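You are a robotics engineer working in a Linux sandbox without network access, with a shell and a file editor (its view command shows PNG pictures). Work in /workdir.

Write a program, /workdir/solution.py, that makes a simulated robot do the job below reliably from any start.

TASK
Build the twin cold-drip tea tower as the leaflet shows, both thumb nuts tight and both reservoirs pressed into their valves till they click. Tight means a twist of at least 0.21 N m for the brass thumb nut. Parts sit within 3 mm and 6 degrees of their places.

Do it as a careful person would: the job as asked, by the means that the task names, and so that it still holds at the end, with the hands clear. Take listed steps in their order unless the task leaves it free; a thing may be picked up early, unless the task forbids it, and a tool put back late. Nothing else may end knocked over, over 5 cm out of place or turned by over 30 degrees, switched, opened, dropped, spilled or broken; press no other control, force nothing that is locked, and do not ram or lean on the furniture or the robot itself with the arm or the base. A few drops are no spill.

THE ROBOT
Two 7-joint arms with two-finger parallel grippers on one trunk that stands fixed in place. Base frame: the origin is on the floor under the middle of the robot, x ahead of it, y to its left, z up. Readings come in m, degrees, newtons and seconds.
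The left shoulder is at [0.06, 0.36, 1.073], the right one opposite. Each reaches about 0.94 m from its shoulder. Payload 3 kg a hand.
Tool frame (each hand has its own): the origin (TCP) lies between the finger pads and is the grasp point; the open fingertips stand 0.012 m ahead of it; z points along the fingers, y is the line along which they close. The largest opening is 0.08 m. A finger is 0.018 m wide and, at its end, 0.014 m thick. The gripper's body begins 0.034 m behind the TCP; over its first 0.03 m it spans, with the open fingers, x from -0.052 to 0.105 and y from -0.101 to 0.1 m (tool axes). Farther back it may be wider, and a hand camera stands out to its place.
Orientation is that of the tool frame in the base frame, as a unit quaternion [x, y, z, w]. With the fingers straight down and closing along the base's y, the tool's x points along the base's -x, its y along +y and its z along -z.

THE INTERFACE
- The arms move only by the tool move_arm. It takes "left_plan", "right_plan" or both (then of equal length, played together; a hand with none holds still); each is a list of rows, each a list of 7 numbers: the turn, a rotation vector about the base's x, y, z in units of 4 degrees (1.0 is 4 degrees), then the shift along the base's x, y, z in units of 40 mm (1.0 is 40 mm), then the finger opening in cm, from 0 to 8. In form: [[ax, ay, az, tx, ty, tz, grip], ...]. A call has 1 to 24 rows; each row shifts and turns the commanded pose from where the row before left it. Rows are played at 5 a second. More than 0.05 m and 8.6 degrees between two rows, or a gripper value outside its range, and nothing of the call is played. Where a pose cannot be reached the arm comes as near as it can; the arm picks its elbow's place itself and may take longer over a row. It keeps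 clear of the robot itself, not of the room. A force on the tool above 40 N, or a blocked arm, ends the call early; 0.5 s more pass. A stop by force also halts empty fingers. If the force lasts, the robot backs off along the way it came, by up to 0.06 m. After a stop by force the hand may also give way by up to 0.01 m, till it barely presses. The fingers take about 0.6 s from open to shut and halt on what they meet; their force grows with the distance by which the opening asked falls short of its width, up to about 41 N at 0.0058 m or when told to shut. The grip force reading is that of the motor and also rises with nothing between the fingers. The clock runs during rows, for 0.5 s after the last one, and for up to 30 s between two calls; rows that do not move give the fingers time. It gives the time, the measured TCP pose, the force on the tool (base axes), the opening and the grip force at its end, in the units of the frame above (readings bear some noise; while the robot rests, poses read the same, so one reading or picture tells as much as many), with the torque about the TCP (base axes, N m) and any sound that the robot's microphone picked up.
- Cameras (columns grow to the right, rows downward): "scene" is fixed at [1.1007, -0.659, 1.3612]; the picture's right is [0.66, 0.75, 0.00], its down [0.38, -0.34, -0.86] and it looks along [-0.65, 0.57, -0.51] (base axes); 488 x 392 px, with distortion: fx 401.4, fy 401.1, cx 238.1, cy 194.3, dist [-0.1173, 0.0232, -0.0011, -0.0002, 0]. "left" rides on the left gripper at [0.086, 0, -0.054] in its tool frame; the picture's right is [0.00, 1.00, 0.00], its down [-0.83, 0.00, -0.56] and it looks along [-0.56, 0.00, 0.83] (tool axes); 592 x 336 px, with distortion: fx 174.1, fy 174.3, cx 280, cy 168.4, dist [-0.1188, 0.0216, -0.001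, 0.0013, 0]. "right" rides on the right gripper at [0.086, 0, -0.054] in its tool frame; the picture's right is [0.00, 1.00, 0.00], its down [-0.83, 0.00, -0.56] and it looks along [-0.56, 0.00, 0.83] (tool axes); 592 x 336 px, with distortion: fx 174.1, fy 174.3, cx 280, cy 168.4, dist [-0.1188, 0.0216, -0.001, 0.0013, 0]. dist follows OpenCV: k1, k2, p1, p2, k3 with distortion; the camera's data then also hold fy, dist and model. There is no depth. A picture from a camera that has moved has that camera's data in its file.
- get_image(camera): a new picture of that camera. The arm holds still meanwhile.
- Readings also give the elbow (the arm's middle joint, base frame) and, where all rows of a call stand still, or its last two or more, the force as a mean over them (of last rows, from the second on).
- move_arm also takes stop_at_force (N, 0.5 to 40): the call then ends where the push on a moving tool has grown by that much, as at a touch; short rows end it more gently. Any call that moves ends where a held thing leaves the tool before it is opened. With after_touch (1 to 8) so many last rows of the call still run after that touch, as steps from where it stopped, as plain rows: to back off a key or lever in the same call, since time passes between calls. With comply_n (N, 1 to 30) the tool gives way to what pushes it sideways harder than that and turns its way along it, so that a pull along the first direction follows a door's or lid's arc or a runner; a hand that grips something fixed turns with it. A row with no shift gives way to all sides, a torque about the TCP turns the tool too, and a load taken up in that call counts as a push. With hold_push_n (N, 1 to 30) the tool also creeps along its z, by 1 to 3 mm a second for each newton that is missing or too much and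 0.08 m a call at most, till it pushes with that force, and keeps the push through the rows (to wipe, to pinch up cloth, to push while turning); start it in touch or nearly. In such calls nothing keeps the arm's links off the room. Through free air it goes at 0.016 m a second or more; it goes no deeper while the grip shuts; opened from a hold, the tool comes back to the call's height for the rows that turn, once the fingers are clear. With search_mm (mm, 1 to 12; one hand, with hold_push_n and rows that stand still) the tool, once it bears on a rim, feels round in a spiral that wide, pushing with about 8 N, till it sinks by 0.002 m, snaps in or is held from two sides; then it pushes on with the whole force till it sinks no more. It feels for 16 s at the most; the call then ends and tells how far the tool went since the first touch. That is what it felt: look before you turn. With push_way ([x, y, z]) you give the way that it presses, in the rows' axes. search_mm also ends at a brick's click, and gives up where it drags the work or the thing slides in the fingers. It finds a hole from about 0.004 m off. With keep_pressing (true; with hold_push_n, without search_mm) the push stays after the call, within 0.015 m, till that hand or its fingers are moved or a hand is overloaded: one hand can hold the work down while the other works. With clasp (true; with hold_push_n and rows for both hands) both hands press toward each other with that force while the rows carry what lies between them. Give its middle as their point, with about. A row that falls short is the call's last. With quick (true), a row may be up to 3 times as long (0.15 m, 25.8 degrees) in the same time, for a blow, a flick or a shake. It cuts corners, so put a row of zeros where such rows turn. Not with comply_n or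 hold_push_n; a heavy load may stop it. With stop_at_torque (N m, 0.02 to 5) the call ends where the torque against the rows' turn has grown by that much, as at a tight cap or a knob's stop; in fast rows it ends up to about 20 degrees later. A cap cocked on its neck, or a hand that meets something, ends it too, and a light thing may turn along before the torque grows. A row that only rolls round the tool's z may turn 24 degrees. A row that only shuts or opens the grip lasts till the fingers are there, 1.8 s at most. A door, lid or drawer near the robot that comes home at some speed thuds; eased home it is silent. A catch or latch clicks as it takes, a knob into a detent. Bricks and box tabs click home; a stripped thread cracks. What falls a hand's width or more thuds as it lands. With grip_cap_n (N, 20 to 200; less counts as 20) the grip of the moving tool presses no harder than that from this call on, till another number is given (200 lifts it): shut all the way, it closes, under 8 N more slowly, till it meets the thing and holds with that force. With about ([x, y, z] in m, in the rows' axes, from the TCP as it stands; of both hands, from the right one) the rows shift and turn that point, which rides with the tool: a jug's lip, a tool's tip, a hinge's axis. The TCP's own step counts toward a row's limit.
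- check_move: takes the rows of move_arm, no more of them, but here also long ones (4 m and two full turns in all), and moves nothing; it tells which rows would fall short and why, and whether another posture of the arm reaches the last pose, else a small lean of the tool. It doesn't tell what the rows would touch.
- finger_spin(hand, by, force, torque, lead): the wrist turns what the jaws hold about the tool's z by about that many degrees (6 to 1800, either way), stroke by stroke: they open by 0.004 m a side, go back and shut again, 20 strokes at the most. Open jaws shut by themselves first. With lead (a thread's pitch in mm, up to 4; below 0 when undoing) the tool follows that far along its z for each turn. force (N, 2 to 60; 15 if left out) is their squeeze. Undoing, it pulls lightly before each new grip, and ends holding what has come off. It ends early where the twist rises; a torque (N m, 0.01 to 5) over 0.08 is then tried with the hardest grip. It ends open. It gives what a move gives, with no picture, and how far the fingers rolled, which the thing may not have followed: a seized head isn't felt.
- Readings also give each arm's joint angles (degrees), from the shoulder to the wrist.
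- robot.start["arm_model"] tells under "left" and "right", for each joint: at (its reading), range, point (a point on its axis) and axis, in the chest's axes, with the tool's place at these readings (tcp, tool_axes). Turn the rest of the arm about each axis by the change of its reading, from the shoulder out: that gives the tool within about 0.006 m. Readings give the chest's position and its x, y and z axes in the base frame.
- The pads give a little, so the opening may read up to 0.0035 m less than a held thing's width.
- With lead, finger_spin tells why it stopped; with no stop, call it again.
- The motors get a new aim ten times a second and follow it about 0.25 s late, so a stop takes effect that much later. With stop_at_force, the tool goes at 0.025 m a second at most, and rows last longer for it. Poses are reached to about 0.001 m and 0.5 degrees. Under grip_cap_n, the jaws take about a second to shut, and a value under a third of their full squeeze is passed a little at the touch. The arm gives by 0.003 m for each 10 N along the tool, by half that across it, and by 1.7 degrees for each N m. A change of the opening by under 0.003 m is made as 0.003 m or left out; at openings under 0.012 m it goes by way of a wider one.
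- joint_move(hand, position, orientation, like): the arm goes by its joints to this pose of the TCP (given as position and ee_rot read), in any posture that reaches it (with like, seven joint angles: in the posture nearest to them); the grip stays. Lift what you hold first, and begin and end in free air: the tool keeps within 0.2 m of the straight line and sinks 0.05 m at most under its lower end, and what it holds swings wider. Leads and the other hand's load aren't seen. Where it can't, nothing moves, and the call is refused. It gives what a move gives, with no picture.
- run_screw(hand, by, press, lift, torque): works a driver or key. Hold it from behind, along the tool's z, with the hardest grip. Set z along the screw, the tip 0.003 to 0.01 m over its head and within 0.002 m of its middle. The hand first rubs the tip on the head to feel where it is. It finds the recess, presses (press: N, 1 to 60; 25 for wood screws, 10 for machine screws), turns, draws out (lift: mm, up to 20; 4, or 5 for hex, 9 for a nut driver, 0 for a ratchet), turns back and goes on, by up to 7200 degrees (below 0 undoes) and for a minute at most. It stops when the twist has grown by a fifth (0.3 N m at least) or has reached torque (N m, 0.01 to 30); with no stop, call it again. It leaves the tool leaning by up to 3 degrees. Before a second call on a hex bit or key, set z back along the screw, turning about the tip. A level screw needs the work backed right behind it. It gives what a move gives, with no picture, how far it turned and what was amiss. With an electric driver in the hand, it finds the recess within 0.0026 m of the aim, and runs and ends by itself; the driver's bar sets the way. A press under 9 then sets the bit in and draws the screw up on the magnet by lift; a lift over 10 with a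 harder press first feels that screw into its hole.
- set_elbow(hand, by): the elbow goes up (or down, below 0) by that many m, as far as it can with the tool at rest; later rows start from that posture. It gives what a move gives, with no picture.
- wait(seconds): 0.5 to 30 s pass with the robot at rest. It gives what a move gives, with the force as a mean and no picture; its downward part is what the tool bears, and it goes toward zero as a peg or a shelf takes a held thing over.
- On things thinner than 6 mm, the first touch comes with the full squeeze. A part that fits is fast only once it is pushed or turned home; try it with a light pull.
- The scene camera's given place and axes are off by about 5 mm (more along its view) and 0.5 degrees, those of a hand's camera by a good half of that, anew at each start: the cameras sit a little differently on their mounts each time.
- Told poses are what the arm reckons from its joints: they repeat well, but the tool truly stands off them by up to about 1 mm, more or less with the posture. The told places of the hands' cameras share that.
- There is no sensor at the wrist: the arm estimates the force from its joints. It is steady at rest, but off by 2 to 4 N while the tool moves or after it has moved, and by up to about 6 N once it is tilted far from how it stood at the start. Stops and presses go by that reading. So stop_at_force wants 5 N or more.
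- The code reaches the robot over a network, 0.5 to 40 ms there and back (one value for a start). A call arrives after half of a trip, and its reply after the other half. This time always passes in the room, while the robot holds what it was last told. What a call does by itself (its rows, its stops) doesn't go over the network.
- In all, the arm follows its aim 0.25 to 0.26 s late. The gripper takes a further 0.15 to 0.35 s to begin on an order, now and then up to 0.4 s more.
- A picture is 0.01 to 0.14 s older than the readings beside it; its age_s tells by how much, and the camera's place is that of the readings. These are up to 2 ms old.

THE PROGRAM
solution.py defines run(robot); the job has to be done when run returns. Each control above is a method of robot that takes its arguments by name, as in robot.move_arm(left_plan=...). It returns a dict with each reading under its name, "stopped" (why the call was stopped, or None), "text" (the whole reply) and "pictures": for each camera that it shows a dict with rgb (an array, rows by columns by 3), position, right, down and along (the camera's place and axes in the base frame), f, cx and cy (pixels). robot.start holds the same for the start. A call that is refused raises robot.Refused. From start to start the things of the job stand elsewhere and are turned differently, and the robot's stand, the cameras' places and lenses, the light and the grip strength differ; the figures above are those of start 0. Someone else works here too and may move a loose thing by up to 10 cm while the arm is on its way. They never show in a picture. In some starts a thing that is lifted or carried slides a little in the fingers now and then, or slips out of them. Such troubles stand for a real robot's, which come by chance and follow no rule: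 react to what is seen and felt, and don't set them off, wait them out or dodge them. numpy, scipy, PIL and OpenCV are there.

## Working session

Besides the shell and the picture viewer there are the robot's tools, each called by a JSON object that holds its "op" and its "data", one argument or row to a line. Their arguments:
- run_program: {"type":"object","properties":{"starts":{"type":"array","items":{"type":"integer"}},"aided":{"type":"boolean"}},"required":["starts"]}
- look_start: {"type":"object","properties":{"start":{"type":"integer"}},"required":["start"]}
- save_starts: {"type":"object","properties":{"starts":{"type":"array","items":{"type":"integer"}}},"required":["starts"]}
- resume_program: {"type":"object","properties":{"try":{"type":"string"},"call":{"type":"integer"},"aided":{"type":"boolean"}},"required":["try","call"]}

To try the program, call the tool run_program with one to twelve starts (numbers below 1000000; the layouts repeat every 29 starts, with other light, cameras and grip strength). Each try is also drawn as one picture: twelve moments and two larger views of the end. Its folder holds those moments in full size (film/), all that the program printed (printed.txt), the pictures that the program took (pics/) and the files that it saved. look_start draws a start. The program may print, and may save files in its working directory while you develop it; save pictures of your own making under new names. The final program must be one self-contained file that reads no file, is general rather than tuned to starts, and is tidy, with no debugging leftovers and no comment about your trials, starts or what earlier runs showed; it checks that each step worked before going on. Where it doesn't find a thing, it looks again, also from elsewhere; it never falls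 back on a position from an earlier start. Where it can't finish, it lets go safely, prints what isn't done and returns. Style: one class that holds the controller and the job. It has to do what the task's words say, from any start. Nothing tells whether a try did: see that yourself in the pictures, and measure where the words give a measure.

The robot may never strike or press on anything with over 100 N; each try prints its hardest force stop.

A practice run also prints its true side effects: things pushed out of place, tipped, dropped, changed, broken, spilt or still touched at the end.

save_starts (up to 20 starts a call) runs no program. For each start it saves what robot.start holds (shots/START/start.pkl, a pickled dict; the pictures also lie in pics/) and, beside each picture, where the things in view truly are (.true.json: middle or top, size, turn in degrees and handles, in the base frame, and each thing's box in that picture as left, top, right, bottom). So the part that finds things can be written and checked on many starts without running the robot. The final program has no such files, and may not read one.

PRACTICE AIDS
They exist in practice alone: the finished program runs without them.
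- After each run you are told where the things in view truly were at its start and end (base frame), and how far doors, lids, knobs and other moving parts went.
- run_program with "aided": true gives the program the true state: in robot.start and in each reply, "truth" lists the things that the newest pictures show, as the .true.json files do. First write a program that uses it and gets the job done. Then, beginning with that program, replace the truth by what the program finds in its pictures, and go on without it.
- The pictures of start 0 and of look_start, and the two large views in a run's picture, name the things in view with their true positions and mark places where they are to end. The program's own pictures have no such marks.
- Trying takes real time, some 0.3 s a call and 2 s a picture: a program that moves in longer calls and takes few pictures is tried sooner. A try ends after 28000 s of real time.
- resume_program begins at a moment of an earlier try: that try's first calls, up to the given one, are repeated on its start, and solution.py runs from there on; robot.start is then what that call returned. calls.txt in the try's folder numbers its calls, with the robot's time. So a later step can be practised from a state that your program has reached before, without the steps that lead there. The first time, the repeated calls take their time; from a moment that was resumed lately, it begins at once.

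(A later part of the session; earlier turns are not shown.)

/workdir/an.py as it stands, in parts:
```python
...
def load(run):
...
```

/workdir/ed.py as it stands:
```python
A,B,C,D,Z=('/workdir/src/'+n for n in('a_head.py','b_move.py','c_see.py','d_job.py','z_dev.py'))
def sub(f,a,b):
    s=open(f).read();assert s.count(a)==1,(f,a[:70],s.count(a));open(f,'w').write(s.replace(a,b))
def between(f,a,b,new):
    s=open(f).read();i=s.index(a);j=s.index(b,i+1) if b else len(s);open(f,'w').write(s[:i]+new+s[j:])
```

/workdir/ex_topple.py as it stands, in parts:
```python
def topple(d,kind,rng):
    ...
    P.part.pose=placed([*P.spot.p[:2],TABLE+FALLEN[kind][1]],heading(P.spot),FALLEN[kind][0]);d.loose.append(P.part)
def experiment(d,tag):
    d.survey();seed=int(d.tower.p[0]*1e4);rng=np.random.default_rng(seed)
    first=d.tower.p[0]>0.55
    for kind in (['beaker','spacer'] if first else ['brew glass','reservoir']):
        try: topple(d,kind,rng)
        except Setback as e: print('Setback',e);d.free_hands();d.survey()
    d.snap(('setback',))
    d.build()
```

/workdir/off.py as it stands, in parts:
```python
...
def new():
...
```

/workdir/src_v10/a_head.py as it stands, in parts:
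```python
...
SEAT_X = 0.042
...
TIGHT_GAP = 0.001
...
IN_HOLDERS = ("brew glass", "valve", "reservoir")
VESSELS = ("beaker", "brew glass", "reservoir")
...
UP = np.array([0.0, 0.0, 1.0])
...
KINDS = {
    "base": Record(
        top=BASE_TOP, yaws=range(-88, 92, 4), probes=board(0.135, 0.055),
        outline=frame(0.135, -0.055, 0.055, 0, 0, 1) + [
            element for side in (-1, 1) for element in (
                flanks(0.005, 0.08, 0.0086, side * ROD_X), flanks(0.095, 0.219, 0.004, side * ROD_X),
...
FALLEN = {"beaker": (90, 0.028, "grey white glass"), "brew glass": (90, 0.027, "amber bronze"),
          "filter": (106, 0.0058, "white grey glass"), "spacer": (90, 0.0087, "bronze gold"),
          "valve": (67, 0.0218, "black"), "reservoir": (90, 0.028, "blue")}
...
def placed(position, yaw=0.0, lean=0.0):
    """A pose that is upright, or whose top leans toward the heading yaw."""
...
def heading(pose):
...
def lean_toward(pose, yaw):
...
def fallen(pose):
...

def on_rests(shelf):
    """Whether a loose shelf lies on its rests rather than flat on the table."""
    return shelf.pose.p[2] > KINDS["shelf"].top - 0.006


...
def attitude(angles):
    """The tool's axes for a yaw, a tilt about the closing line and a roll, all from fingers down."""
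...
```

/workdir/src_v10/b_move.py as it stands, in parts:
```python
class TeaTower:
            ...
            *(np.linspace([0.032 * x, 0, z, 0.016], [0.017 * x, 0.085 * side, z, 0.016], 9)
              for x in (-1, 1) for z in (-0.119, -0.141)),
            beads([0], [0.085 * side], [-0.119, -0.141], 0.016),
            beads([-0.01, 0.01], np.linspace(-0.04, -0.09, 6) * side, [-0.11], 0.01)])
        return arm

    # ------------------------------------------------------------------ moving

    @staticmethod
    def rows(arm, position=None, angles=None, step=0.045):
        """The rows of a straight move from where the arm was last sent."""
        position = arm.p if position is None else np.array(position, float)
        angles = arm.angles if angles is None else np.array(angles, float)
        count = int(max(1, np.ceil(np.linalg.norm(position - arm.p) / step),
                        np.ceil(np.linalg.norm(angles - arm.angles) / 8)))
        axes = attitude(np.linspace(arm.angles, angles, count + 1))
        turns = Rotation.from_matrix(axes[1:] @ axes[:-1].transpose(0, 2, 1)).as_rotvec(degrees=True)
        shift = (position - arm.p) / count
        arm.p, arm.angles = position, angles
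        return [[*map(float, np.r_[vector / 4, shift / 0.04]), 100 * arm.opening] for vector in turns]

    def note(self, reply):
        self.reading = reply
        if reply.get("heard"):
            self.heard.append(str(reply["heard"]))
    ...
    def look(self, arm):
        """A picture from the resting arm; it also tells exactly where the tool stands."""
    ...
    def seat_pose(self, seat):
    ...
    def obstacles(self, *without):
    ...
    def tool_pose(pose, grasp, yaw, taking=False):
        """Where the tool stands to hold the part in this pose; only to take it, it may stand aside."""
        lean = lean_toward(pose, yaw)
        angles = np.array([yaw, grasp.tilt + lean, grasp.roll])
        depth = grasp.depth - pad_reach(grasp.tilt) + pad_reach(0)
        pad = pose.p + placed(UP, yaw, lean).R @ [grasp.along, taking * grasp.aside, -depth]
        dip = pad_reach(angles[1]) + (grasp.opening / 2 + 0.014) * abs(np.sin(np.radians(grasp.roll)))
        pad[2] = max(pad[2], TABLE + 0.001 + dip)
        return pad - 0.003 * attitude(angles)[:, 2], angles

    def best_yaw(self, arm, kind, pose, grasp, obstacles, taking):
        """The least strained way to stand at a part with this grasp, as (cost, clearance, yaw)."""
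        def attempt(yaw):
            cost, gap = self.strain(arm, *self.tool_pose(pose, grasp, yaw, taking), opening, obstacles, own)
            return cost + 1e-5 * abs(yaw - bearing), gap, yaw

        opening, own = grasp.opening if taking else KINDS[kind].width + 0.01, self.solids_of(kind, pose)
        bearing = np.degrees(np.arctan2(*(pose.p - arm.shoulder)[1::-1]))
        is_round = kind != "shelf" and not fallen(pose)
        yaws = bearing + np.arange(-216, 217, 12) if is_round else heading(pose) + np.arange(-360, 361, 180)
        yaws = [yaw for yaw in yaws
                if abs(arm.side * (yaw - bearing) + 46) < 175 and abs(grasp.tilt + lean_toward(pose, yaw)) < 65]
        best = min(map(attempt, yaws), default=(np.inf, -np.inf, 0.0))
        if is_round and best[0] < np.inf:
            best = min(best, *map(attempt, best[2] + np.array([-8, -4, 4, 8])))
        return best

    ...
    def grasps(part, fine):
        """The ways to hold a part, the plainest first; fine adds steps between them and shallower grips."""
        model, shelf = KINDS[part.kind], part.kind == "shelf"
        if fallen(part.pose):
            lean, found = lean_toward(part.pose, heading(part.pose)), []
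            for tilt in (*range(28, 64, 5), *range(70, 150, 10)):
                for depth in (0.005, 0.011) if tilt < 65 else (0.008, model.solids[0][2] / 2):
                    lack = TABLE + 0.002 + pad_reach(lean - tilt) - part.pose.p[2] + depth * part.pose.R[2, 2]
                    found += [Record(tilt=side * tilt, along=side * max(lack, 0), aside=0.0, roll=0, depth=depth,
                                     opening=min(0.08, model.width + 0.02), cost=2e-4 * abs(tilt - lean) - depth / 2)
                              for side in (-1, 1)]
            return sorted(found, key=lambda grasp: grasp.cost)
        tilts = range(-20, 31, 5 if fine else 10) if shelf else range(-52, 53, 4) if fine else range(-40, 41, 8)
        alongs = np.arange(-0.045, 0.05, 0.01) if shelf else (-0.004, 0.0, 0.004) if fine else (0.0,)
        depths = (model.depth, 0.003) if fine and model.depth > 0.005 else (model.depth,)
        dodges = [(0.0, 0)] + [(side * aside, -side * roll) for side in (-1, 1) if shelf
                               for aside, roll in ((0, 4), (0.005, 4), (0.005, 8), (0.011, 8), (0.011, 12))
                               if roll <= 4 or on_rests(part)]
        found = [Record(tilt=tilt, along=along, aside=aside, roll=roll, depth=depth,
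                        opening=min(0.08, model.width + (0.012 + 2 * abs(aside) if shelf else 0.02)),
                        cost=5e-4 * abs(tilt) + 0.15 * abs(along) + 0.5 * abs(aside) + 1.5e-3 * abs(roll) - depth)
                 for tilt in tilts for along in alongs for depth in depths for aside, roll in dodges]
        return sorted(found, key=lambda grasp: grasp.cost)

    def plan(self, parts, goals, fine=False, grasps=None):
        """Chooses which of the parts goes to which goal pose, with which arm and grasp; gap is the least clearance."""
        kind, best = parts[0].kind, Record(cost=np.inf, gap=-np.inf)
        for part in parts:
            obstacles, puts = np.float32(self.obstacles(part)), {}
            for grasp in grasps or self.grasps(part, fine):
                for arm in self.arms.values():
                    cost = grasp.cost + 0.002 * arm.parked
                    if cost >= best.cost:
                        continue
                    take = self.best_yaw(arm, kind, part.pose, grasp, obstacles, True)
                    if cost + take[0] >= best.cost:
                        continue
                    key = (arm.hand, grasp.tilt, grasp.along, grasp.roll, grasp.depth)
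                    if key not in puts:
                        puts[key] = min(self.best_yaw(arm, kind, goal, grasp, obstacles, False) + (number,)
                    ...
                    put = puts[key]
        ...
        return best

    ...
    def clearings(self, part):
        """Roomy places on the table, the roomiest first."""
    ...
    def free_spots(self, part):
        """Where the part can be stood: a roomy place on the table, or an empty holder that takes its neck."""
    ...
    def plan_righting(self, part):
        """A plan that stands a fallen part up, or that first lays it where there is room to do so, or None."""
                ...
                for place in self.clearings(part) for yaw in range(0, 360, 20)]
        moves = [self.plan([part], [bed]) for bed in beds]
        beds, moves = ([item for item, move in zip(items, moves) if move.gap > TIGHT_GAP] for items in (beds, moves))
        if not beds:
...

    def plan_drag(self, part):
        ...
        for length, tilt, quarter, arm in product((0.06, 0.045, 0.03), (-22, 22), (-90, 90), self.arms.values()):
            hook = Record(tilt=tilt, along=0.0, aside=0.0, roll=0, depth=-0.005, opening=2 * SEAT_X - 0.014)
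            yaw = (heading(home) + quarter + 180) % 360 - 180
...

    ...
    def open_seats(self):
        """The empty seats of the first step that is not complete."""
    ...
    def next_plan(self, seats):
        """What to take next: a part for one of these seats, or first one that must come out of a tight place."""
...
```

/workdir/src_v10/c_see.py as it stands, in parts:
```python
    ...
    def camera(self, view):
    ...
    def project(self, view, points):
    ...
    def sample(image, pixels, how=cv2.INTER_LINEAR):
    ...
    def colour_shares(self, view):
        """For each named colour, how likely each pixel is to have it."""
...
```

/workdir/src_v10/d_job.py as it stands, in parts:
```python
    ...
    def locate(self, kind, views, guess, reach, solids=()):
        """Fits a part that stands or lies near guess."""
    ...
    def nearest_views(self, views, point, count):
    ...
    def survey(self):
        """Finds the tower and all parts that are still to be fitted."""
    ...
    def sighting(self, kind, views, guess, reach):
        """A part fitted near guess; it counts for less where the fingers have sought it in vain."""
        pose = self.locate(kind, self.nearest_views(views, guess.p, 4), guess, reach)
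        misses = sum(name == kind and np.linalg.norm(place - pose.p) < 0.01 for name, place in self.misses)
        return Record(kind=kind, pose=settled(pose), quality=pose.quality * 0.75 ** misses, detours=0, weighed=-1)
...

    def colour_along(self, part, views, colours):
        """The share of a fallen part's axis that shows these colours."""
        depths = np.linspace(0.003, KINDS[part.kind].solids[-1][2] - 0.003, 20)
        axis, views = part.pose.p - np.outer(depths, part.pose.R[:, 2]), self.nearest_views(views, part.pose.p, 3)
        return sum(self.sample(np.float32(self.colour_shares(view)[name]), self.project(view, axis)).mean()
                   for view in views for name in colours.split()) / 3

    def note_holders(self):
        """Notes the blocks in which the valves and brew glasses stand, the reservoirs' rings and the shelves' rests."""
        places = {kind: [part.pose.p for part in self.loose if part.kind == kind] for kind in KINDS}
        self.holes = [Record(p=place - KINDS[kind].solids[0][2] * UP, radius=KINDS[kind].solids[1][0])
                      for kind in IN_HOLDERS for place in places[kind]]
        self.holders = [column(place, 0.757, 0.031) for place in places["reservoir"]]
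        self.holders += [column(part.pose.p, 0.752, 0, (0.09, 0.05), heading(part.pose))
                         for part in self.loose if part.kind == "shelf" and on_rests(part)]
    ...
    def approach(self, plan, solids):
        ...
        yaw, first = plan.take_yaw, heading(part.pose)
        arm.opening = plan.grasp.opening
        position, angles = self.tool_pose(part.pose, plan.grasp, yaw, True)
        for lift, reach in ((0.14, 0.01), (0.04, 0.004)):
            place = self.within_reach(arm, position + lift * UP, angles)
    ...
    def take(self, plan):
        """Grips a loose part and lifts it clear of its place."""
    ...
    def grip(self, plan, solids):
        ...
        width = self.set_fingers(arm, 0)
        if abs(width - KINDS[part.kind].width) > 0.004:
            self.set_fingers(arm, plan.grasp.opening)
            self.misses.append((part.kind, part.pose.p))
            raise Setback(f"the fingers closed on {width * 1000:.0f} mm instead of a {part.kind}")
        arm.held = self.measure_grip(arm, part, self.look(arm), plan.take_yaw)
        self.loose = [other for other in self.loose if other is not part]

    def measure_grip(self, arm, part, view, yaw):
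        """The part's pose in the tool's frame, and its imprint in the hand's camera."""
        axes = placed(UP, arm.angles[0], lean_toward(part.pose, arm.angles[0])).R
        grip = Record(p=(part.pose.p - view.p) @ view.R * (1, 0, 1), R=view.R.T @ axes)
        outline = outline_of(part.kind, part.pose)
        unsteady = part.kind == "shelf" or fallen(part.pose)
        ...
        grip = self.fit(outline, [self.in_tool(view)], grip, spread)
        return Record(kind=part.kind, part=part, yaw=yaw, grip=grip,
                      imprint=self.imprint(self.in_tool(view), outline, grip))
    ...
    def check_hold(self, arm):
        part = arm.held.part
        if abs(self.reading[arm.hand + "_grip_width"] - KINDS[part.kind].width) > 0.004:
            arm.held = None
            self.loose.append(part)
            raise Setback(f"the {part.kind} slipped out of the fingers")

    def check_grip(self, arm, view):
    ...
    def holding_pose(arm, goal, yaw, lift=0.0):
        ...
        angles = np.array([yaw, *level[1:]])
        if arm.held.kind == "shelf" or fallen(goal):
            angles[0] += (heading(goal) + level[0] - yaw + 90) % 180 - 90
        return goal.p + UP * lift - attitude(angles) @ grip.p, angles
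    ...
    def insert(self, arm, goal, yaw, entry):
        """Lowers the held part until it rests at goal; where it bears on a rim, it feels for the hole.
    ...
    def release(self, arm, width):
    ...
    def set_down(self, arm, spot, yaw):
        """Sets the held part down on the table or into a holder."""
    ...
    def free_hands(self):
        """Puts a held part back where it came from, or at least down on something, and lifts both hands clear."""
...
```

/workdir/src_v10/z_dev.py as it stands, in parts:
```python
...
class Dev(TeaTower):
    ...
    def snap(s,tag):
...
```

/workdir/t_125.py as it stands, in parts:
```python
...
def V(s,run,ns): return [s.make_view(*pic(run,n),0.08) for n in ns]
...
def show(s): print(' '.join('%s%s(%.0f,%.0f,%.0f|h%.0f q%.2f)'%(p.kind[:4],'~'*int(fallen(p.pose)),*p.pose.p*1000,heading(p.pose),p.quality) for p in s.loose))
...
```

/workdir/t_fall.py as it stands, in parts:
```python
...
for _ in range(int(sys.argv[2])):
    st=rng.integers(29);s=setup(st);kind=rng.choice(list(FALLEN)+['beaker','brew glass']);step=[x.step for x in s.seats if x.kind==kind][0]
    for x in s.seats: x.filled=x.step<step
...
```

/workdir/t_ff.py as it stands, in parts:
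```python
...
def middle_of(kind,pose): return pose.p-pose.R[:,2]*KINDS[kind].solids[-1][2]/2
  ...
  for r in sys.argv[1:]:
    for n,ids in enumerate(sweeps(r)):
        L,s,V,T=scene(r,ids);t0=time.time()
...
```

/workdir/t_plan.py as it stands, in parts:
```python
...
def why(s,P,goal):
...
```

```bash
cd /workdir; cp -r src src_v10_check; diff -r src src_v10 && rm -r src_v10_check; python - <<'E'
from ed import *
sub(D,'''        pose = self.locate(kind, self.nearest_views(views, guess.p, 4), guess, reach)
''','''        place, screens = (middle_of(kind, guess), self.holders) if fallen(guess) else (guess.p, ())
        pose = self.locate(kind, self.nearest_views(views, place, 4), guess, reach, screens)
''')
between(D,'    def colour_along(','    def note_holders(','''    def colour_along(self, part, views, colours):
        """The share of a fallen part's axis that shows these colours; a neck tells its ends apart and counts twice."""
        solids, axis = KINDS[part.kind].solids, part.pose.R[:, 2]
        spans = [solids[k][1:] for k in (0, 1, 1)] if part.kind in IN_HOLDERS else [(0, solids[-1][2])]
        points = part.pose.p - np.array([np.linspace(a + 0.003, b - 0.003, 20) for a, b in spans])[..., None] * axis
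        coloured, shown = 0.0, 1.0
        for view in self.nearest_views(views, middle_of(part.kind, part.pose), 6):
            pixels = self.project(view, points)
            free = self.sample(view.free, pixels, cv2.INTER_NEAREST)
            share = sum(self.colour_shares(view)[name].astype(np.float32) for name in colours.split())
            coloured, shown = coloured + (free * self.sample(share, pixels)).sum(1), shown + free.sum(1)
        return np.prod(coloured / shown)

''')
sub(D,'''        arm.opening = plan.grasp.opening
        position, angles = self.tool_pose(part.pose, plan.grasp, yaw, True)
''','''        arm.opening, solids = plan.grasp.opening, solids + (self.holders if fallen(part.pose) else [])
        position, angles = self.tool_pose(part.pose, plan.grasp, yaw, True)
''')
sub(A,'''def on_rests(shelf):''','''def middle_of(kind, pose):
    return pose.p - pose.R[:, 2] * KINDS[kind].solids[-1][2] / 2


def on_rests(shelf):''')
E
grep -n "TAKE.*reservoir" -A32 runs/027_start85/printed.txt | tail -n +20 | cut -c1-200 | head -150; tail -5 runs/027_start85/printed.txt | cut -c1-200
```

```text
44-SURVEY #91 tower [501.4 -70.4 766. ] 2.12 lid(293,19|0.82) lid(322,145|0.79) rese(305,-101|0.64) rese~(478,-188|0.65) valv(749,49|0.91) valv(445,52|0.87) nut(590,-245|0.88) nut(627,-174|0.90) shel(
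45- mount left [-6.31 -2.47  7.69] [ 0.13  0.   -0.09]
46- mount right [ 3.06  1.05 -0.76] [-0.48 -0.27  0.06]
47-TAKE #91 t127 real257 beaker right [ 315. -199.  806.] tilt 24 along 0 aside 0 roll 0 yaws 56 40 gap 14.9 
48-     approach.locate #95 p [ 315.8 -199.6  806.3] d [ 1.2 -0.7  0.3] [-0. -0. -0.] q0.74 n99
49-     is_there     #95 p [ 315.8 -199.6  806.6] d [-0.  -0.   0.3] [-0. -0. -0.] q0.73 n100
50-     approach.locate #97 p [ 315.6 -199.5  807.2] d [-0.2  0.1  0.9] [-0.   -0.02  0.  ] q0.76 n293
51-     is_there     #97 p [ 315.5 -199.5  807.4] d [-0.  -0.   0.2] [-0.   -0.02 -0.  ] q0.83 n204
52-   lower #99 832.8->802.8 at 802.5  F [0.7, 1.3, 2.1] M [0.12, -0.19, 0.24] w75.5
53-     is_there     #100 p [ 315.7 -199.7  807.2] d [ 0.1 -0.2  0. ] [ 0.01 -0.02 -0.  ] q0.80 n193
54-   fingers 0.0 -> 54.2 gf 31.8
55-     grip         #102 p [ 2.9 -0.4 -3.7] d [ 0.1 -0.4  0. ] [ 0.07 -0.09  0.03] q0.84 n137
56-   lower #103 802.6->837.6 at 837.5  F [-0.4, 1.3, -1.1] M [-0.03, -0.14, -0.04] w54.2
57- FIT #103 beaker -0.042
--
555:TAKE #650 t1288 real2772 reservoir left [ 305. -100.  821.] tilt 0 along 0 aside 0 roll 0 yaws 34 -47 gap 15.7 
556-     approach.locate #653 p [ 305.  -100.5  821.7] d [ 0.  -0.2  0.2] [-0.01  0.    0.  ] q0.61 n105
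557-     is_there     #653 p [ 305.  -100.6  821.8] d [-0.1 -0.   0.1] [-0.01  0.    0.  ] q0.62 n106
558-     approach.locate #655 p [ 305.  -100.4  821.9] d [-0.1  0.1  0.2] [-0.01 -0.03  0.  ] q0.65 n297
559-     is_there     #655 p [ 305.  -100.4  821.9] d [ 0.   0.1 -0. ] [-0.01 -0.03 -0.  ] q0.70 n201
560-   lower #657 842.9->812.9 at 812.3  F [0.1, 0.7, 1.3] M [-0.16, 0.03, 0.11] w75.5
561-     is_there     #658 p [ 304.7 -100.5  822.6] d [-0.3 -0.   0.7] [-0.   -0.01  0.  ] q0.73 n246
562-   fingers 0.0 -> 54.0 gf 32.7
563-     grip         #660 p [ 0.1 -0.2 -9.9] d [ 0.2 -0.2 -0.6] [-0.08  0.05 -0.  ] q0.72 n173
564-   lower #661 812.5->847.5 at 847.8  F [1.4, 0.4, 0.0] M [0.01, 0.28, 0.1] w54.0
565- FIT #661 reservoir -0.042
566-     check_grip   #664 p [  0.1  -0.2 -10. ] d [ 0. -0. -0.] [ 0.01  0.   -0.  ] q0.51 n116
567-     check_grip   #664 p [-0.9 -0.1 -9.6] d [-1.   0.1  0.4] [ 0.   -0.74 -0.  ] q0.60 n134
568-   grip #664 [ 0.1 -0.2 -9.9] tilt 0.1 w54.0
569-     find_tower   #664 p [501.8 -70.4 766.1] d [-0.   0.1  0.1] [ 0.02  0.02 -0.01] q0.80 n276
570-     aim          #664 p [459.9 -72.4 988.5] d [ 0.1 -0.3  0. ] [0. 0. 0.] q0.73 n60
571-     check_grip   #667 p [  0.1  -0.2 -10. ] d [ 0. -0. -0.] [ 0.01 -0.   -0.  ] q0.50 n115
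572-     check_grip   #667 p [  1.3  -0.3 -11.3] d [ 1.2 -0.1 -1.3] [ 0.02 -0.98  0.  ] q0.46 n103
573-   grip #667 [ 0.1 -0.2 -9.9] tilt 0.2 w54.0
574-     aim          #667 p [459.9 -72.4 988.7] d [ 0.  -0.3  0.2] [-0.  0.  0.] q0.74 n80
575-     check_grip   #669 p [  0.1  -0.2 -10. ] d [ 0. -0. -0.] [ 0. -0.  0.] q0.54 n123
576-     check_grip   #669 p [  0.4  -0.2 -10.1] d [ 0.3 -0.1 -0.2] [0.02 0.02 0.  ] q0.53 n121
577-   grip #669 [ 0.1 -0.2 -9.9] tilt 0.4 w54.0
578-     aim          #669 p [459.9 -72.4 989. ] d [ 0.  -0.3  0.5] [-0.  0. -0.] q0.79 n98
579-   home 1046.6
580-   lower #671 1062.6->1038.6 at 1047.7 TOUCH F [1.3, 0.7, 4.1] M [-0.13, 0.19, 0.15] w54.0
581-   #672 move_arm: heard: snap | stopped in row 20 (left hand): the force on the tool changed by as much as was asked; the commanded pose now lies on the row's line, as far along as the tool got
582-   lower #672 1047.7->1027.7 at 1046.2 TOUCH F [0.2, 0.5, 4.3] M [0.0, 0.11, 0.14] w54.0
583-   fingers 66.0 -> 66.0 gf 0.1
584-     inspect      #676 p [ 459.1  -72.1 1056.1] d [-0.8  0.4 -0.4] [-0.02 -0.01  0.  ] q0.77 n206
585-Setback: no reservoir can be reached.
586-     find_tower   #693 p [501.3 -70.  766.4] d [-0.5  0.5  0.4] [-0.05  0.07 -0.3 ] q0.66 n2090
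587-     find_tower   #693 p [497.9 -36.1 766.3] d [ 1.9 -8.1  0.3] [-0.    0.   -0.14] q0.16 n500
 mount left [-6.31 -2.47  7.69] [ 0.13  0.   -0.09]
 mount right [ 3.06  1.05 -0.76] [-0.48 -0.27  0.06]
Setback: no reservoir can be reached.
Not done: a reservoir is not fitted; a lid is not fitted; a lid is not fitted.
END #800 t1628 real3446 filled 15
```

```bash
cd /workdir; cat > t_125e.py <<'E'
from t_125 import *
s=new();s.__dict__.update(pickle.load(open('/tmp/s125b.pkl','rb')))
fs=sorted(int(os.path.basename(f)[:3]) for f in glob.glob('runs/037_start125/pics/*.json'));fs=[f for f in fs if f>=673 and f!=713]
for k in range(0,30,10):
    s.sweep=lambda:V(s,R,fs[k:k+10]);s.survey();show(s)
    for p in s.loose: p.weighed=99
    try:
        P=s.next_plan(s.open_seats());print(P.arm.hand,P.grasp,P.gap,P.spot,P.take_yaw,P.put_yaw,why(s,P,s.seat_pose(s.open_seats()[0])) if 0 else '')
    except Setback as e: print(e)
E
sed -i '1a import os' t_125e.py; sed -i 's/for n,ids in enumerate(sweeps(r)):/for n,ids in list(enumerate(sweeps(r)))[1:5]:/' t_ff.py
export OMP_NUM_THREADS=1; (python t_125e.py; python t_ff.py 027_start85 027_start76) > /tmp/a.txt 2>&1 & python t_ff.py 026_start37 026_start63 > /tmp/b.txt 2>&1; wait; cat /tmp/a.txt /tmp/b.txt
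```

```text
lid(338,213,767|h-0 q0.75) lid(441,207,767|h-0 q0.81) rese~(706,15,768|h91 q0.54)
left namespace(tilt=-58, along=0, aside=0.0, roll=0, depth=0.011, opening=0.076, cost=np.float64(0.001113106633973536)) -0.0011541295051574708 None 91.35157287375387 -73.8679331653841 
lid(338,213,767|h-0 q0.79) lid(441,207,767|h-0 q0.75) rese~(706,15,768|h91 q0.53)
left namespace(tilt=58, along=0, aside=0.0, roll=0, depth=0.011, opening=0.076, cost=np.float64(0.0008426354073663286)) 0.0019836201146245 None -88.62511605134668 -129.86186744866737 
lid(338,213,767|h-0 q0.81) lid(441,207,767|h-0 q0.75) rese~(707,15,768|h91 q0.53)
left namespace(tilt=58, along=0, aside=0.0, roll=0, depth=0.011, opening=0.076, cost=np.float64(0.0008172126382317603)) 0.0013984184525907039 None -89.30899293793132 -129.8728216872721 
    brew glass was 0.22 now 0.68;    reservoir was 0.31 now 0.60;    beaker was 0.47 now 0.47;027_start85 1 T34 reservoir~(505,-187|2) q0.60 d-1 t0 | brew glass~(443,169|-43) q0.68 d2 t90
    brew glass was 0.16 now 0.64;    reservoir was 0.40 now 0.66;027_start85 2 T24 reservoir~(505,-187|2) q0.66 d-1 t0 | brew glass~(441,166|-45) q0.64 d2 t90
    reservoir was 0.35 now 0.59;027_start85 3 T13 reservoir~(504,-186|1) q0.59 d-1 t0
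    reservoir was 0.32 now 0.58;027_start85 4 T12 reservoir~(504,-186|3) q0.58 d-1 t0
    beaker was 0.29 now 0.58;    spacer was 0.40 now 0.67;027_start76 1 T19 spacer~(345,-102|-61) q0.67 d3 t90 | beaker~(390,206|-22) q0.58 d2 t90
    spacer was 0.32 now 0.67;027_start76 2 T12 spacer~(343,-103|119) q0.67 d1 t90
    spacer was 0.33 now 0.78;027_start76 3 T11 spacer~(340,-101|-119) q0.78 d1 t90
    spacer was 0.31 now 0.78;027_start76 4 T11 spacer~(341,-101|60) q0.78 d3 t90
    reservoir was 0.28 now 0.59;    brew glass was 0.29 now 0.52;    filter was 0.29 now 0.73;    spacer was 0.41 now 0.72;026_start37 1 T37 reservoir~(771,154|-179) q0.59 d-1 t0 | spacer~(340,2|101) q0.72 d1 t90 | filter~(842,-229|-113) q0.73 d2 t106 | brew glass~(795,68|154) q0.52 d2 t90
    reservoir was 0.22 now 0.56;    filter was 0.35 now 0.67;    brew glass was 0.36 now 0.65;    spacer was 0.36 now 0.58;026_start37 2 T39 reservoir~(769,153|-179) q0.56 d-1 t0 | spacer~(334,1|101) q0.58 d6 t90 | filter~(841,-230|-114) q0.67 d2 t106 | brew glass~(796,70|158) q0.65 d2 t90
    filter was 0.20 now 0.74;    reservoir was 0.25 now 0.59;    brew glass was 0.33 now 0.62;    spacer was 0.43 now 0.85;026_start37 3 T34 reservoir~(770,152|-176) q0.59 d-1 t0 | spacer~(778,239|60) q0.85 d2 t90 | filter~(841,-228|-113) q0.74 d3 t106 | brew glass~(796,69|157) q0.62 d2 t90
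    filter was 0.21 now 0.71;    brew glass was 0.28 now 0.58;    reservoir was 0.29 now 0.64;    spacer was 0.35 now 0.79;026_start37 4 T31 reservoir~(771,154|-178) q0.64 d-1 t0 | spacer~(778,239|-120) q0.79 d2 t90 | filter~(842,-228|-112) q0.71 d2 t106 | brew glass~(795,69|157) q0.58 d2 t90
    valve was 0.23 now 0.52;    beaker was 0.26 now 0.66;    brew glass was 0.31 now 0.48;    spacer was 0.40 now 0.65;026_start63 1 T35 valve~(874,220|-168) q0.52 d2 t67 | spacer~(865,51|133) q0.65 d3 t90 | brew glass~(443,-226|-24) q0.48 d5 t90 | beaker~(774,-235|-119) q0.66 d3 t90
    valve was 0.23 now 0.51;    brew glass was 0.26 now 0.46;    beaker was 0.27 now 0.65;    spacer was 0.38 now 0.67;026_start63 2 T38 valve~(873,220|-171) q0.51 d1 t67 | spacer~(860,49|-47) q0.67 d4 t90 | brew glass~(441,-229|-28) q0.46 d4 t90 | beaker~(774,-235|-119) q0.65 d2 t90
    valve was 0.20 now 0.51;    beaker was 0.25 now 0.68;    brew glass was 0.30 now 0.48;    spacer was 0.32 now 0.63;    beaker was 0.46 now 0.46;026_start63 3 T46 valve~(873,222|-165) q0.51 d2 t67 | spacer~(860,49|133) q0.63 d4 t90 | brew glass~(442,-230|-28) q0.48 d1 t90 | beaker~(774,-235|-120) q0.68 d2 t90
    beaker was 0.25 now 0.65;    valve was 0.28 now 0.54;    brew glass was 0.29 now 0.49;    spacer was 0.37 now 0.79;    beaker was 0.48 now 0.48;026_start63 4 T46 valve~(874,220|-170) q0.54 d2 t67 | spacer~(863,53|133) q0.79 d3 t90 | brew glass~(463,-223|88) q0.49 d23 t90 | beaker~(774,-235|-119) q0.65 d2 t90
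```

```bash
cd /workdir; cp -r src src_v11; export OMP_NUM_THREADS=1; sed -i "s/kind=rng.choice(list(FALLEN)+\['beaker','brew glass'\])/kind=rng.choice(sys.argv[3:] or list(FALLEN))/" t_fall.py; timeout 150 python t_fall.py 1 40 reservoir > /tmp/a.txt 2>&1 & timeout 150 python t_fall.py 2 40 > /tmp/b.txt 2>&1; wait; cat /tmp/a.txt /tmp/b.txt
```

```text
L13 reservoir at [ 531. -192.] yaw 173: FAIL room -8 T17
L27 reservoir at [217. -74.] yaw -151: [rese l t-48 g16 -> seat] T0
L24 reservoir at [702. -19.] yaw 167: FAIL room -16 T24
L13 reservoir at [ 364. -243.] yaw -86: [rese r t70 g9 -> [ 829. -206.] bed -140] [rese r t63 g11 -> seat] T28
L10 reservoir at [888. -67.] yaw 31: FAIL room -14 T9
L11 reservoir at [ 506. -180.] yaw -19: [rese r t-43 g10 -> seat] T0
L1 reservoir at [ 682. -174.] yaw -97: [rese r t63 g7 -> seat] T0
L8 reservoir at [ 799. -120.] yaw -108: [rese r t-43 g8 -> seat] T0
L23 reservoir at [ 447. -192.] yaw 130: [rese r t-90 g9 -> [ 640. -240.] bed -0] [rese r t-48 g16 -> seat] T30
L18 reservoir at [291.  11.] yaw -117: [rese l t-43 g13 -> seat] T0
L9 reservoir at [314. -78.] yaw 117: [rese r t-48 g9 -> seat] T0
L27 reservoir at [ 715. -247.] yaw -150: [rese r t63 g11 -> seat] T0
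L28 reservoir at [795. -17.] yaw 18: FAIL room -46 T16
L3 reservoir at [ 872. -278.] yaw -109: [rese r t-43 g18 -> seat] T1
L10 reservoir at [831. -37.] yaw 63: FAIL room -7 T8
L24 brew glass at [464. 182.] yaw 113: [brew l t80 g6 -> [440. 216.] bed 60] [brew l t-48 g9 -> seat] T19
L23 valve at [712.  18.] yaw 141: FAIL room -25 T28
L26 reservoir at [ 278. -128.] yaw 70: [rese r t-53 g14 -> seat] T0
L27 brew glass at [460. 107.] yaw -69: [brew l t-80 g7 -> [440. 216.] bed 60] [brew l t-48 g11 -> seat] T20
L16 spacer at [ 899. -101.] yaw -50: FAIL room -inf T5
L3 valve at [468.  82.] yaw 54: FAIL room -16 T20
L4 spacer at [752.  34.] yaw 59: FAIL room -8 T19
L25 reservoir at [ 858. -125.] yaw 70: [rese r t-100 g6 -> [ 358. -174.] bed -20] [rese r t-43 g15 -> seat] T23
```

```bash
cd /workdir; python - <<'E'
from ed import *
# grasps
sub(B,'''        lean = lean_toward(pose, yaw)
        angles = np.array([yaw, grasp.tilt + lean, grasp.roll])
''','''        if grasp.quarter:
            angles = np.array([yaw, grasp.tilt, 0.0])
            return pose.p - grasp.along * pose.R[:, 2] - grasp.depth * attitude(angles)[:, 2], angles
        lean = lean_toward(pose, yaw)
        angles = np.array([yaw, grasp.tilt + lean, grasp.roll])
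''')
sub(B,'''grasp.opening if taking else KINDS[kind].width + 0.01, self''','''grasp.opening if taking else span(kind, grasp) + 0.01, self''')
sub(B,'''        yaws = [yaw for yaw in yaws
                if abs(arm.side * (yaw - bearing) + 46) < 175 and abs(grasp.tilt + lean_toward(pose, yaw)) < 65]
''','''        if grasp.quarter:
            yaws = yaws[::2] + grasp.quarter
        yaws = [yaw for yaw in yaws if abs(arm.side * (yaw - bearing) + 46) < 175
                and (grasp.quarter or abs(grasp.tilt + lean_toward(pose, yaw)) < 65)]
''')
sub(B,'''                                     opening=min(0.08, model.width + 0.02), cost=2e-4 * abs(tilt - lean) - depth / 2)
                              for side in (-1, 1)]
''','''                                     opening=min(0.08, model.width + 0.02), quarter=0,
                                     cost=2e-4 * abs(tilt - lean) - depth / 2) for side in (-1, 1)]
''')
sub(B,'''found = [Record(tilt=tilt, along=along, aside=aside, roll=roll, depth=depth,
''','''found = [Record(tilt=tilt, along=along, aside=aside, roll=roll, depth=depth, quarter=0,
''')
sub(B,'''    def plan(self, parts, goals''','''    @staticmethod
    def endwise_grasps(part):
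        """The ways to pinch a lying vessel between mouth and bottom, with the hand a quarter turn from its axis."""
        radius, _, length = KINDS[part.kind].solids[0]
        return [Record(tilt=tilt, along=length / 2, aside=0.0, roll=0, depth=radius - 0.002, quarter=quarter,
                       opening=min(0.08, length + 0.02), cost=0.02 + 2e-4 * abs(tilt))
                for tilt in range(-50, 51, 10) for quarter in (-90, 90) if part.kind in VESSELS]

    def plan(self, parts, goals''')
sub(B,"key = (arm.hand, grasp.tilt, grasp.along, grasp.roll, grasp.depth)","key = (arm.hand, grasp.tilt, grasp.along, grasp.roll, grasp.depth, grasp.quarter)")
sub(B,'''        moves = [self.plan([part], [bed]) for bed in beds]
''','''        obstacles = np.float32(self.obstacles(part))
        grasps = [grasp for grasp in self.grasps(part, True) + self.endwise_grasps(part)
                  if any(self.best_yaw(arm, part.kind, part.pose, grasp, obstacles, True)[1] > TIGHT_GAP
                         for arm in self.arms.values())]
        moves = [self.plan([part], [bed], grasps=grasps) for bed in beds if grasps]
''')
sub(B,"roll=0, depth=-0.005, opening=2 * SEAT_X - 0.014)","roll=0, depth=-0.005, quarter=0, opening=2 * SEAT_X - 0.014)")
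sub(A,'''def on_rests(shelf):''','''def span(kind, grasp):
    """How wide the part is between the fingers."""
    return KINDS[kind].solids[0][2] if grasp.quarter else KINDS[kind].width


def on_rests(shelf):''')
sub(D,"        if abs(width - KINDS[part.kind].width) > 0.004:\n","        if abs(width - span(part.kind, plan.grasp)) > 0.004:\n")
sub(D,"arm.held = self.measure_grip(arm, part, self.look(arm), plan.take_yaw)","arm.held = self.measure_grip(plan, self.look(arm))")
sub(D,'''    def measure_grip(self, arm, part, view, yaw):
        """The part's pose in the tool's frame, and its imprint in the hand's camera."""
        axes = placed(UP, arm.angles[0], lean_toward(part.pose, arm.angles[0])).R
        grip = Record(p=(part.pose.p - view.p) @ view.R * (1, 0, 1), R=view.R.T @ axes)
''','''    def measure_grip(self, plan, view):
        """The part's pose in the tool's frame, and its imprint in the hand's camera."""
        part, grasp, yaw = plan.part, plan.grasp, plan.arm.angles[0]
        axes = placed(UP, yaw - grasp.quarter, lean_toward(part.pose, yaw - grasp.quarter)).R
        grip = Record(p=(part.pose.p - view.p) @ view.R * (1, 0, 1), R=view.R.T @ axes)
        grip.p[1] -= np.sign(grasp.quarter) * grasp.along
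''')
sub(D,"return Record(kind=part.kind, part=part, yaw=yaw, grip=grip,","return Record(kind=part.kind, part=part, yaw=plan.take_yaw, grasp=grasp, grip=grip,")
sub(D,'''"_grip_width"] - KINDS[part.kind].width) > 0.004:''','''"_grip_width"] - span(part.kind, arm.held.grasp)) > 0.004:''')
sub(D,'''        if arm.held.kind == "shelf" or fallen(goal):
''','''        if arm.held.grasp.quarter:
            angles[1:] = arm.held.grasp.tilt, 0
        elif arm.held.kind == "shelf" or fallen(goal):
''')
sub(D,'''        self.loose.append(part)
        self.release(arm, KINDS[part.kind].width)
''','''        self.loose.append(part)
        self.release(arm, span(part.kind, arm.held.grasp))
''')
E
cat > /tmp/chk.py <<'E'
import sys;sys.path.insert(0,'/workdir')
from t_plan import *
s=new();part=Record(kind='reservoir',pose=placed([.5,-.2,.768],30,90))
for g in s.endwise_grasps(part)[2:4]:
    yaw=30+g.quarter;p,a=s.tool_pose(part.pose,g,yaw,True);R=attitude(a)
    print(g.quarter,p*1e3,a,'origin in tool',(part.pose.p-p)@R*1e3,'assumed y',-np.sign(g.quarter)*g.along*1e3)
E
python /tmp/chk.py; export OMP_NUM_THREADS=1;  timeout 130 python t_fall.py 1 15 reservoir > /tmp/a.txt 2>&1 & timeout 130 python t_fall.py 3 40 beaker "brew glass" reservoir > /tmp/b.txt 2>&1; wait; cat /tmp/a.txt /tmp/b.txt
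```

```text
-90 [ 462.63 -202.28  787.92] [-60. -40.   0.] origin in tool [-0.  33.5 26. ] assumed y 33.5
90 [ 479.34 -231.22  787.92] [120. -40.   0.] origin in tool [ -0.  -33.5  26. ] assumed y -33.5
L13 reservoir at [ 531. -192.] yaw 173: [rese r t-20 g3 -> [ 769. -226.] bed -140] [rese r t63 g11 -> seat] T17
L27 reservoir at [217. -74.] yaw -151: [rese l t-48 g16 -> seat] T0
L24 reservoir at [702. -19.] yaw 167: [rese l t30 g22 -> [498. 186.] bed -20] [rese l t-58 g12 -> seat] T21
L13 reservoir at [ 364. -243.] yaw -86: [rese r t70 g9 -> [ 829. -206.] bed -140] [rese r t63 g11 -> seat] T22
L10 reservoir at [888. -67.] yaw 31: FAIL room -14 T0
L11 reservoir at [ 506. -180.] yaw -19: [rese r t-43 g10 -> seat] T0
L1 reservoir at [ 682. -174.] yaw -97: [rese r t63 g7 -> seat] T0
L8 reservoir at [ 799. -120.] yaw -108: [rese r t-43 g8 -> seat] T0
L23 reservoir at [ 447. -192.] yaw 130: [rese r t-90 g9 -> [ 640. -240.] bed -0] [rese r t-48 g16 -> seat] T27
L18 reservoir at [291.  11.] yaw -117: [rese l t-43 g13 -> seat] T0
L9 reservoir at [314. -78.] yaw 117: [rese r t-48 g9 -> seat] T0
L27 reservoir at [ 715. -247.] yaw -150: [rese r t63 g11 -> seat] T0
L28 reservoir at [795. -17.] yaw 18: [rese r t-40 g17 -> [ 660. -220.] bed -0] [rese r t-53 g14 -> seat] T24
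L3 reservoir at [ 872. -278.] yaw -109: [rese r t-43 g18 -> seat] T1
L10 reservoir at [831. -37.] yaw 63: FAIL room -7 T0
L23 beaker at [ 639. -190.] yaw 108: [beak r t10 g29 -> [ 809. -231.] bed -160] [beak r t53 g4 -> seat] T21
L9 brew glass at [498.  86.] yaw -85: [brew l t-63 g2 -> [532.  44.] up] [brew l t0 g22 -> seat] T0
L1 brew glass at [776.  54.] yaw 161: [brew l t70 g1 -> [829. 154.] bed -140] [brew l t-48 g11 -> seat] T10
L16 beaker at [1002.  -87.] yaw -3: FAIL room -inf T0
L9 reservoir at [309.  41.] yaw 12: [rese r t-90 g4 -> [ 658. -234.] bed -20] [rese r t-48 g16 -> seat] T38
L8 reservoir at [ 247. -104.] yaw -98: [rese l t-63 g2 -> seat] T0
L21 reservoir at [ 249. -155.] yaw -156: [rese l t-43 g15 -> seat] T0
L16 beaker at [888. -69.] yaw 129: FAIL room -inf T0
L22 reservoir at [ 334. -216.] yaw -24: [rese r t-43 g18 -> seat] T1
L10 beaker at [ 836. -217.] yaw 80: [beak r t-90 g9 -> [ 729. -111.] bed -160] [beak r t58 g3 -> seat] T18
L27 reservoir at [ 769. -159.] yaw -161: [rese r t10 g2 -> [ 620. -240.] bed -0] [rese r t-43 g18 -> seat] T27
```

```bash
cd /workdir; python - <<'E'
src=open('ex_topple.py').read();src=src[:src.index('def experiment')]+'''
def experiment(d,tag):
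    first=abs(d.reading['left_position'][0]-0.5846)<0.002
    d.survey();rng=np.random.default_rng(5);kind='reservoir' if first else 'brew glass'
    for x in d.seats: x.filled=False
    topple(d,kind,rng);d.free_hands()
    fp=d.find_parts;keep=[p for p in d.loose if p.kind!=kind]
    d.find_parts=lambda k,v,kn: fp(k,v,kn) if k==kind else [p for p in keep if p.kind==k]
    for p in keep: p.quality=max(p.quality,0.6)
    d.survey();d.snap(('setback',))
    part=[p for p in d.loose if p.kind==kind and fallen(p.pose)][0]
    (lean,height,_),length=FALLEN[kind],KINDS[kind].solids[-1][2]
    beds=[placed(c+placed(UP,yaw).R@(length/2,0,height),yaw,lean) for c in d.clearings(part)[:4] for yaw in range(0,360,40)]
    beds=[b for b in beds if np.linalg.norm(b.p-part.pose.p)>0.08]
    loose,d.loose=d.loose,[o for o in d.loose if o is not part]
    back=d.plan([Record(kind=kind,pose=s) for s in d.free_spots(part)],beds,grasps=d.grasps(Record(kind=kind,pose=beds[0]),True));d.loose=loose
    G=[g for g in d.endwise_grasps(part) if abs(g.tilt)>=20]
    P=d.plan([part],[beds[back.goal]],grasps=G);P.spot=beds[back.goal]
    if P.gap<0.002: P=d.plan([part],beds,grasps=G);P.spot=beds[P.goal]
    print('ENDWISE',P.gap,back.gap,P.grasp,heading(part.pose),heading(P.spot))
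    if P.gap<0.001: return
    d.take(P);d.set_down(P.arm,P.spot,P.put_yaw);d.look(P.arm);d.snap(('setback',))
    P=d.plan_righting(part);print('RIGHT',P and (P.gap,P.grasp))
    if P: d.take(P);d.set_down(P.arm,P.spot,P.put_yaw)
    d.free_hands();d.look(P.arm)
'''
open('ex_end.py','w').write(src)
E
python build.py ex_end.py && echo built
```

```text
built
```

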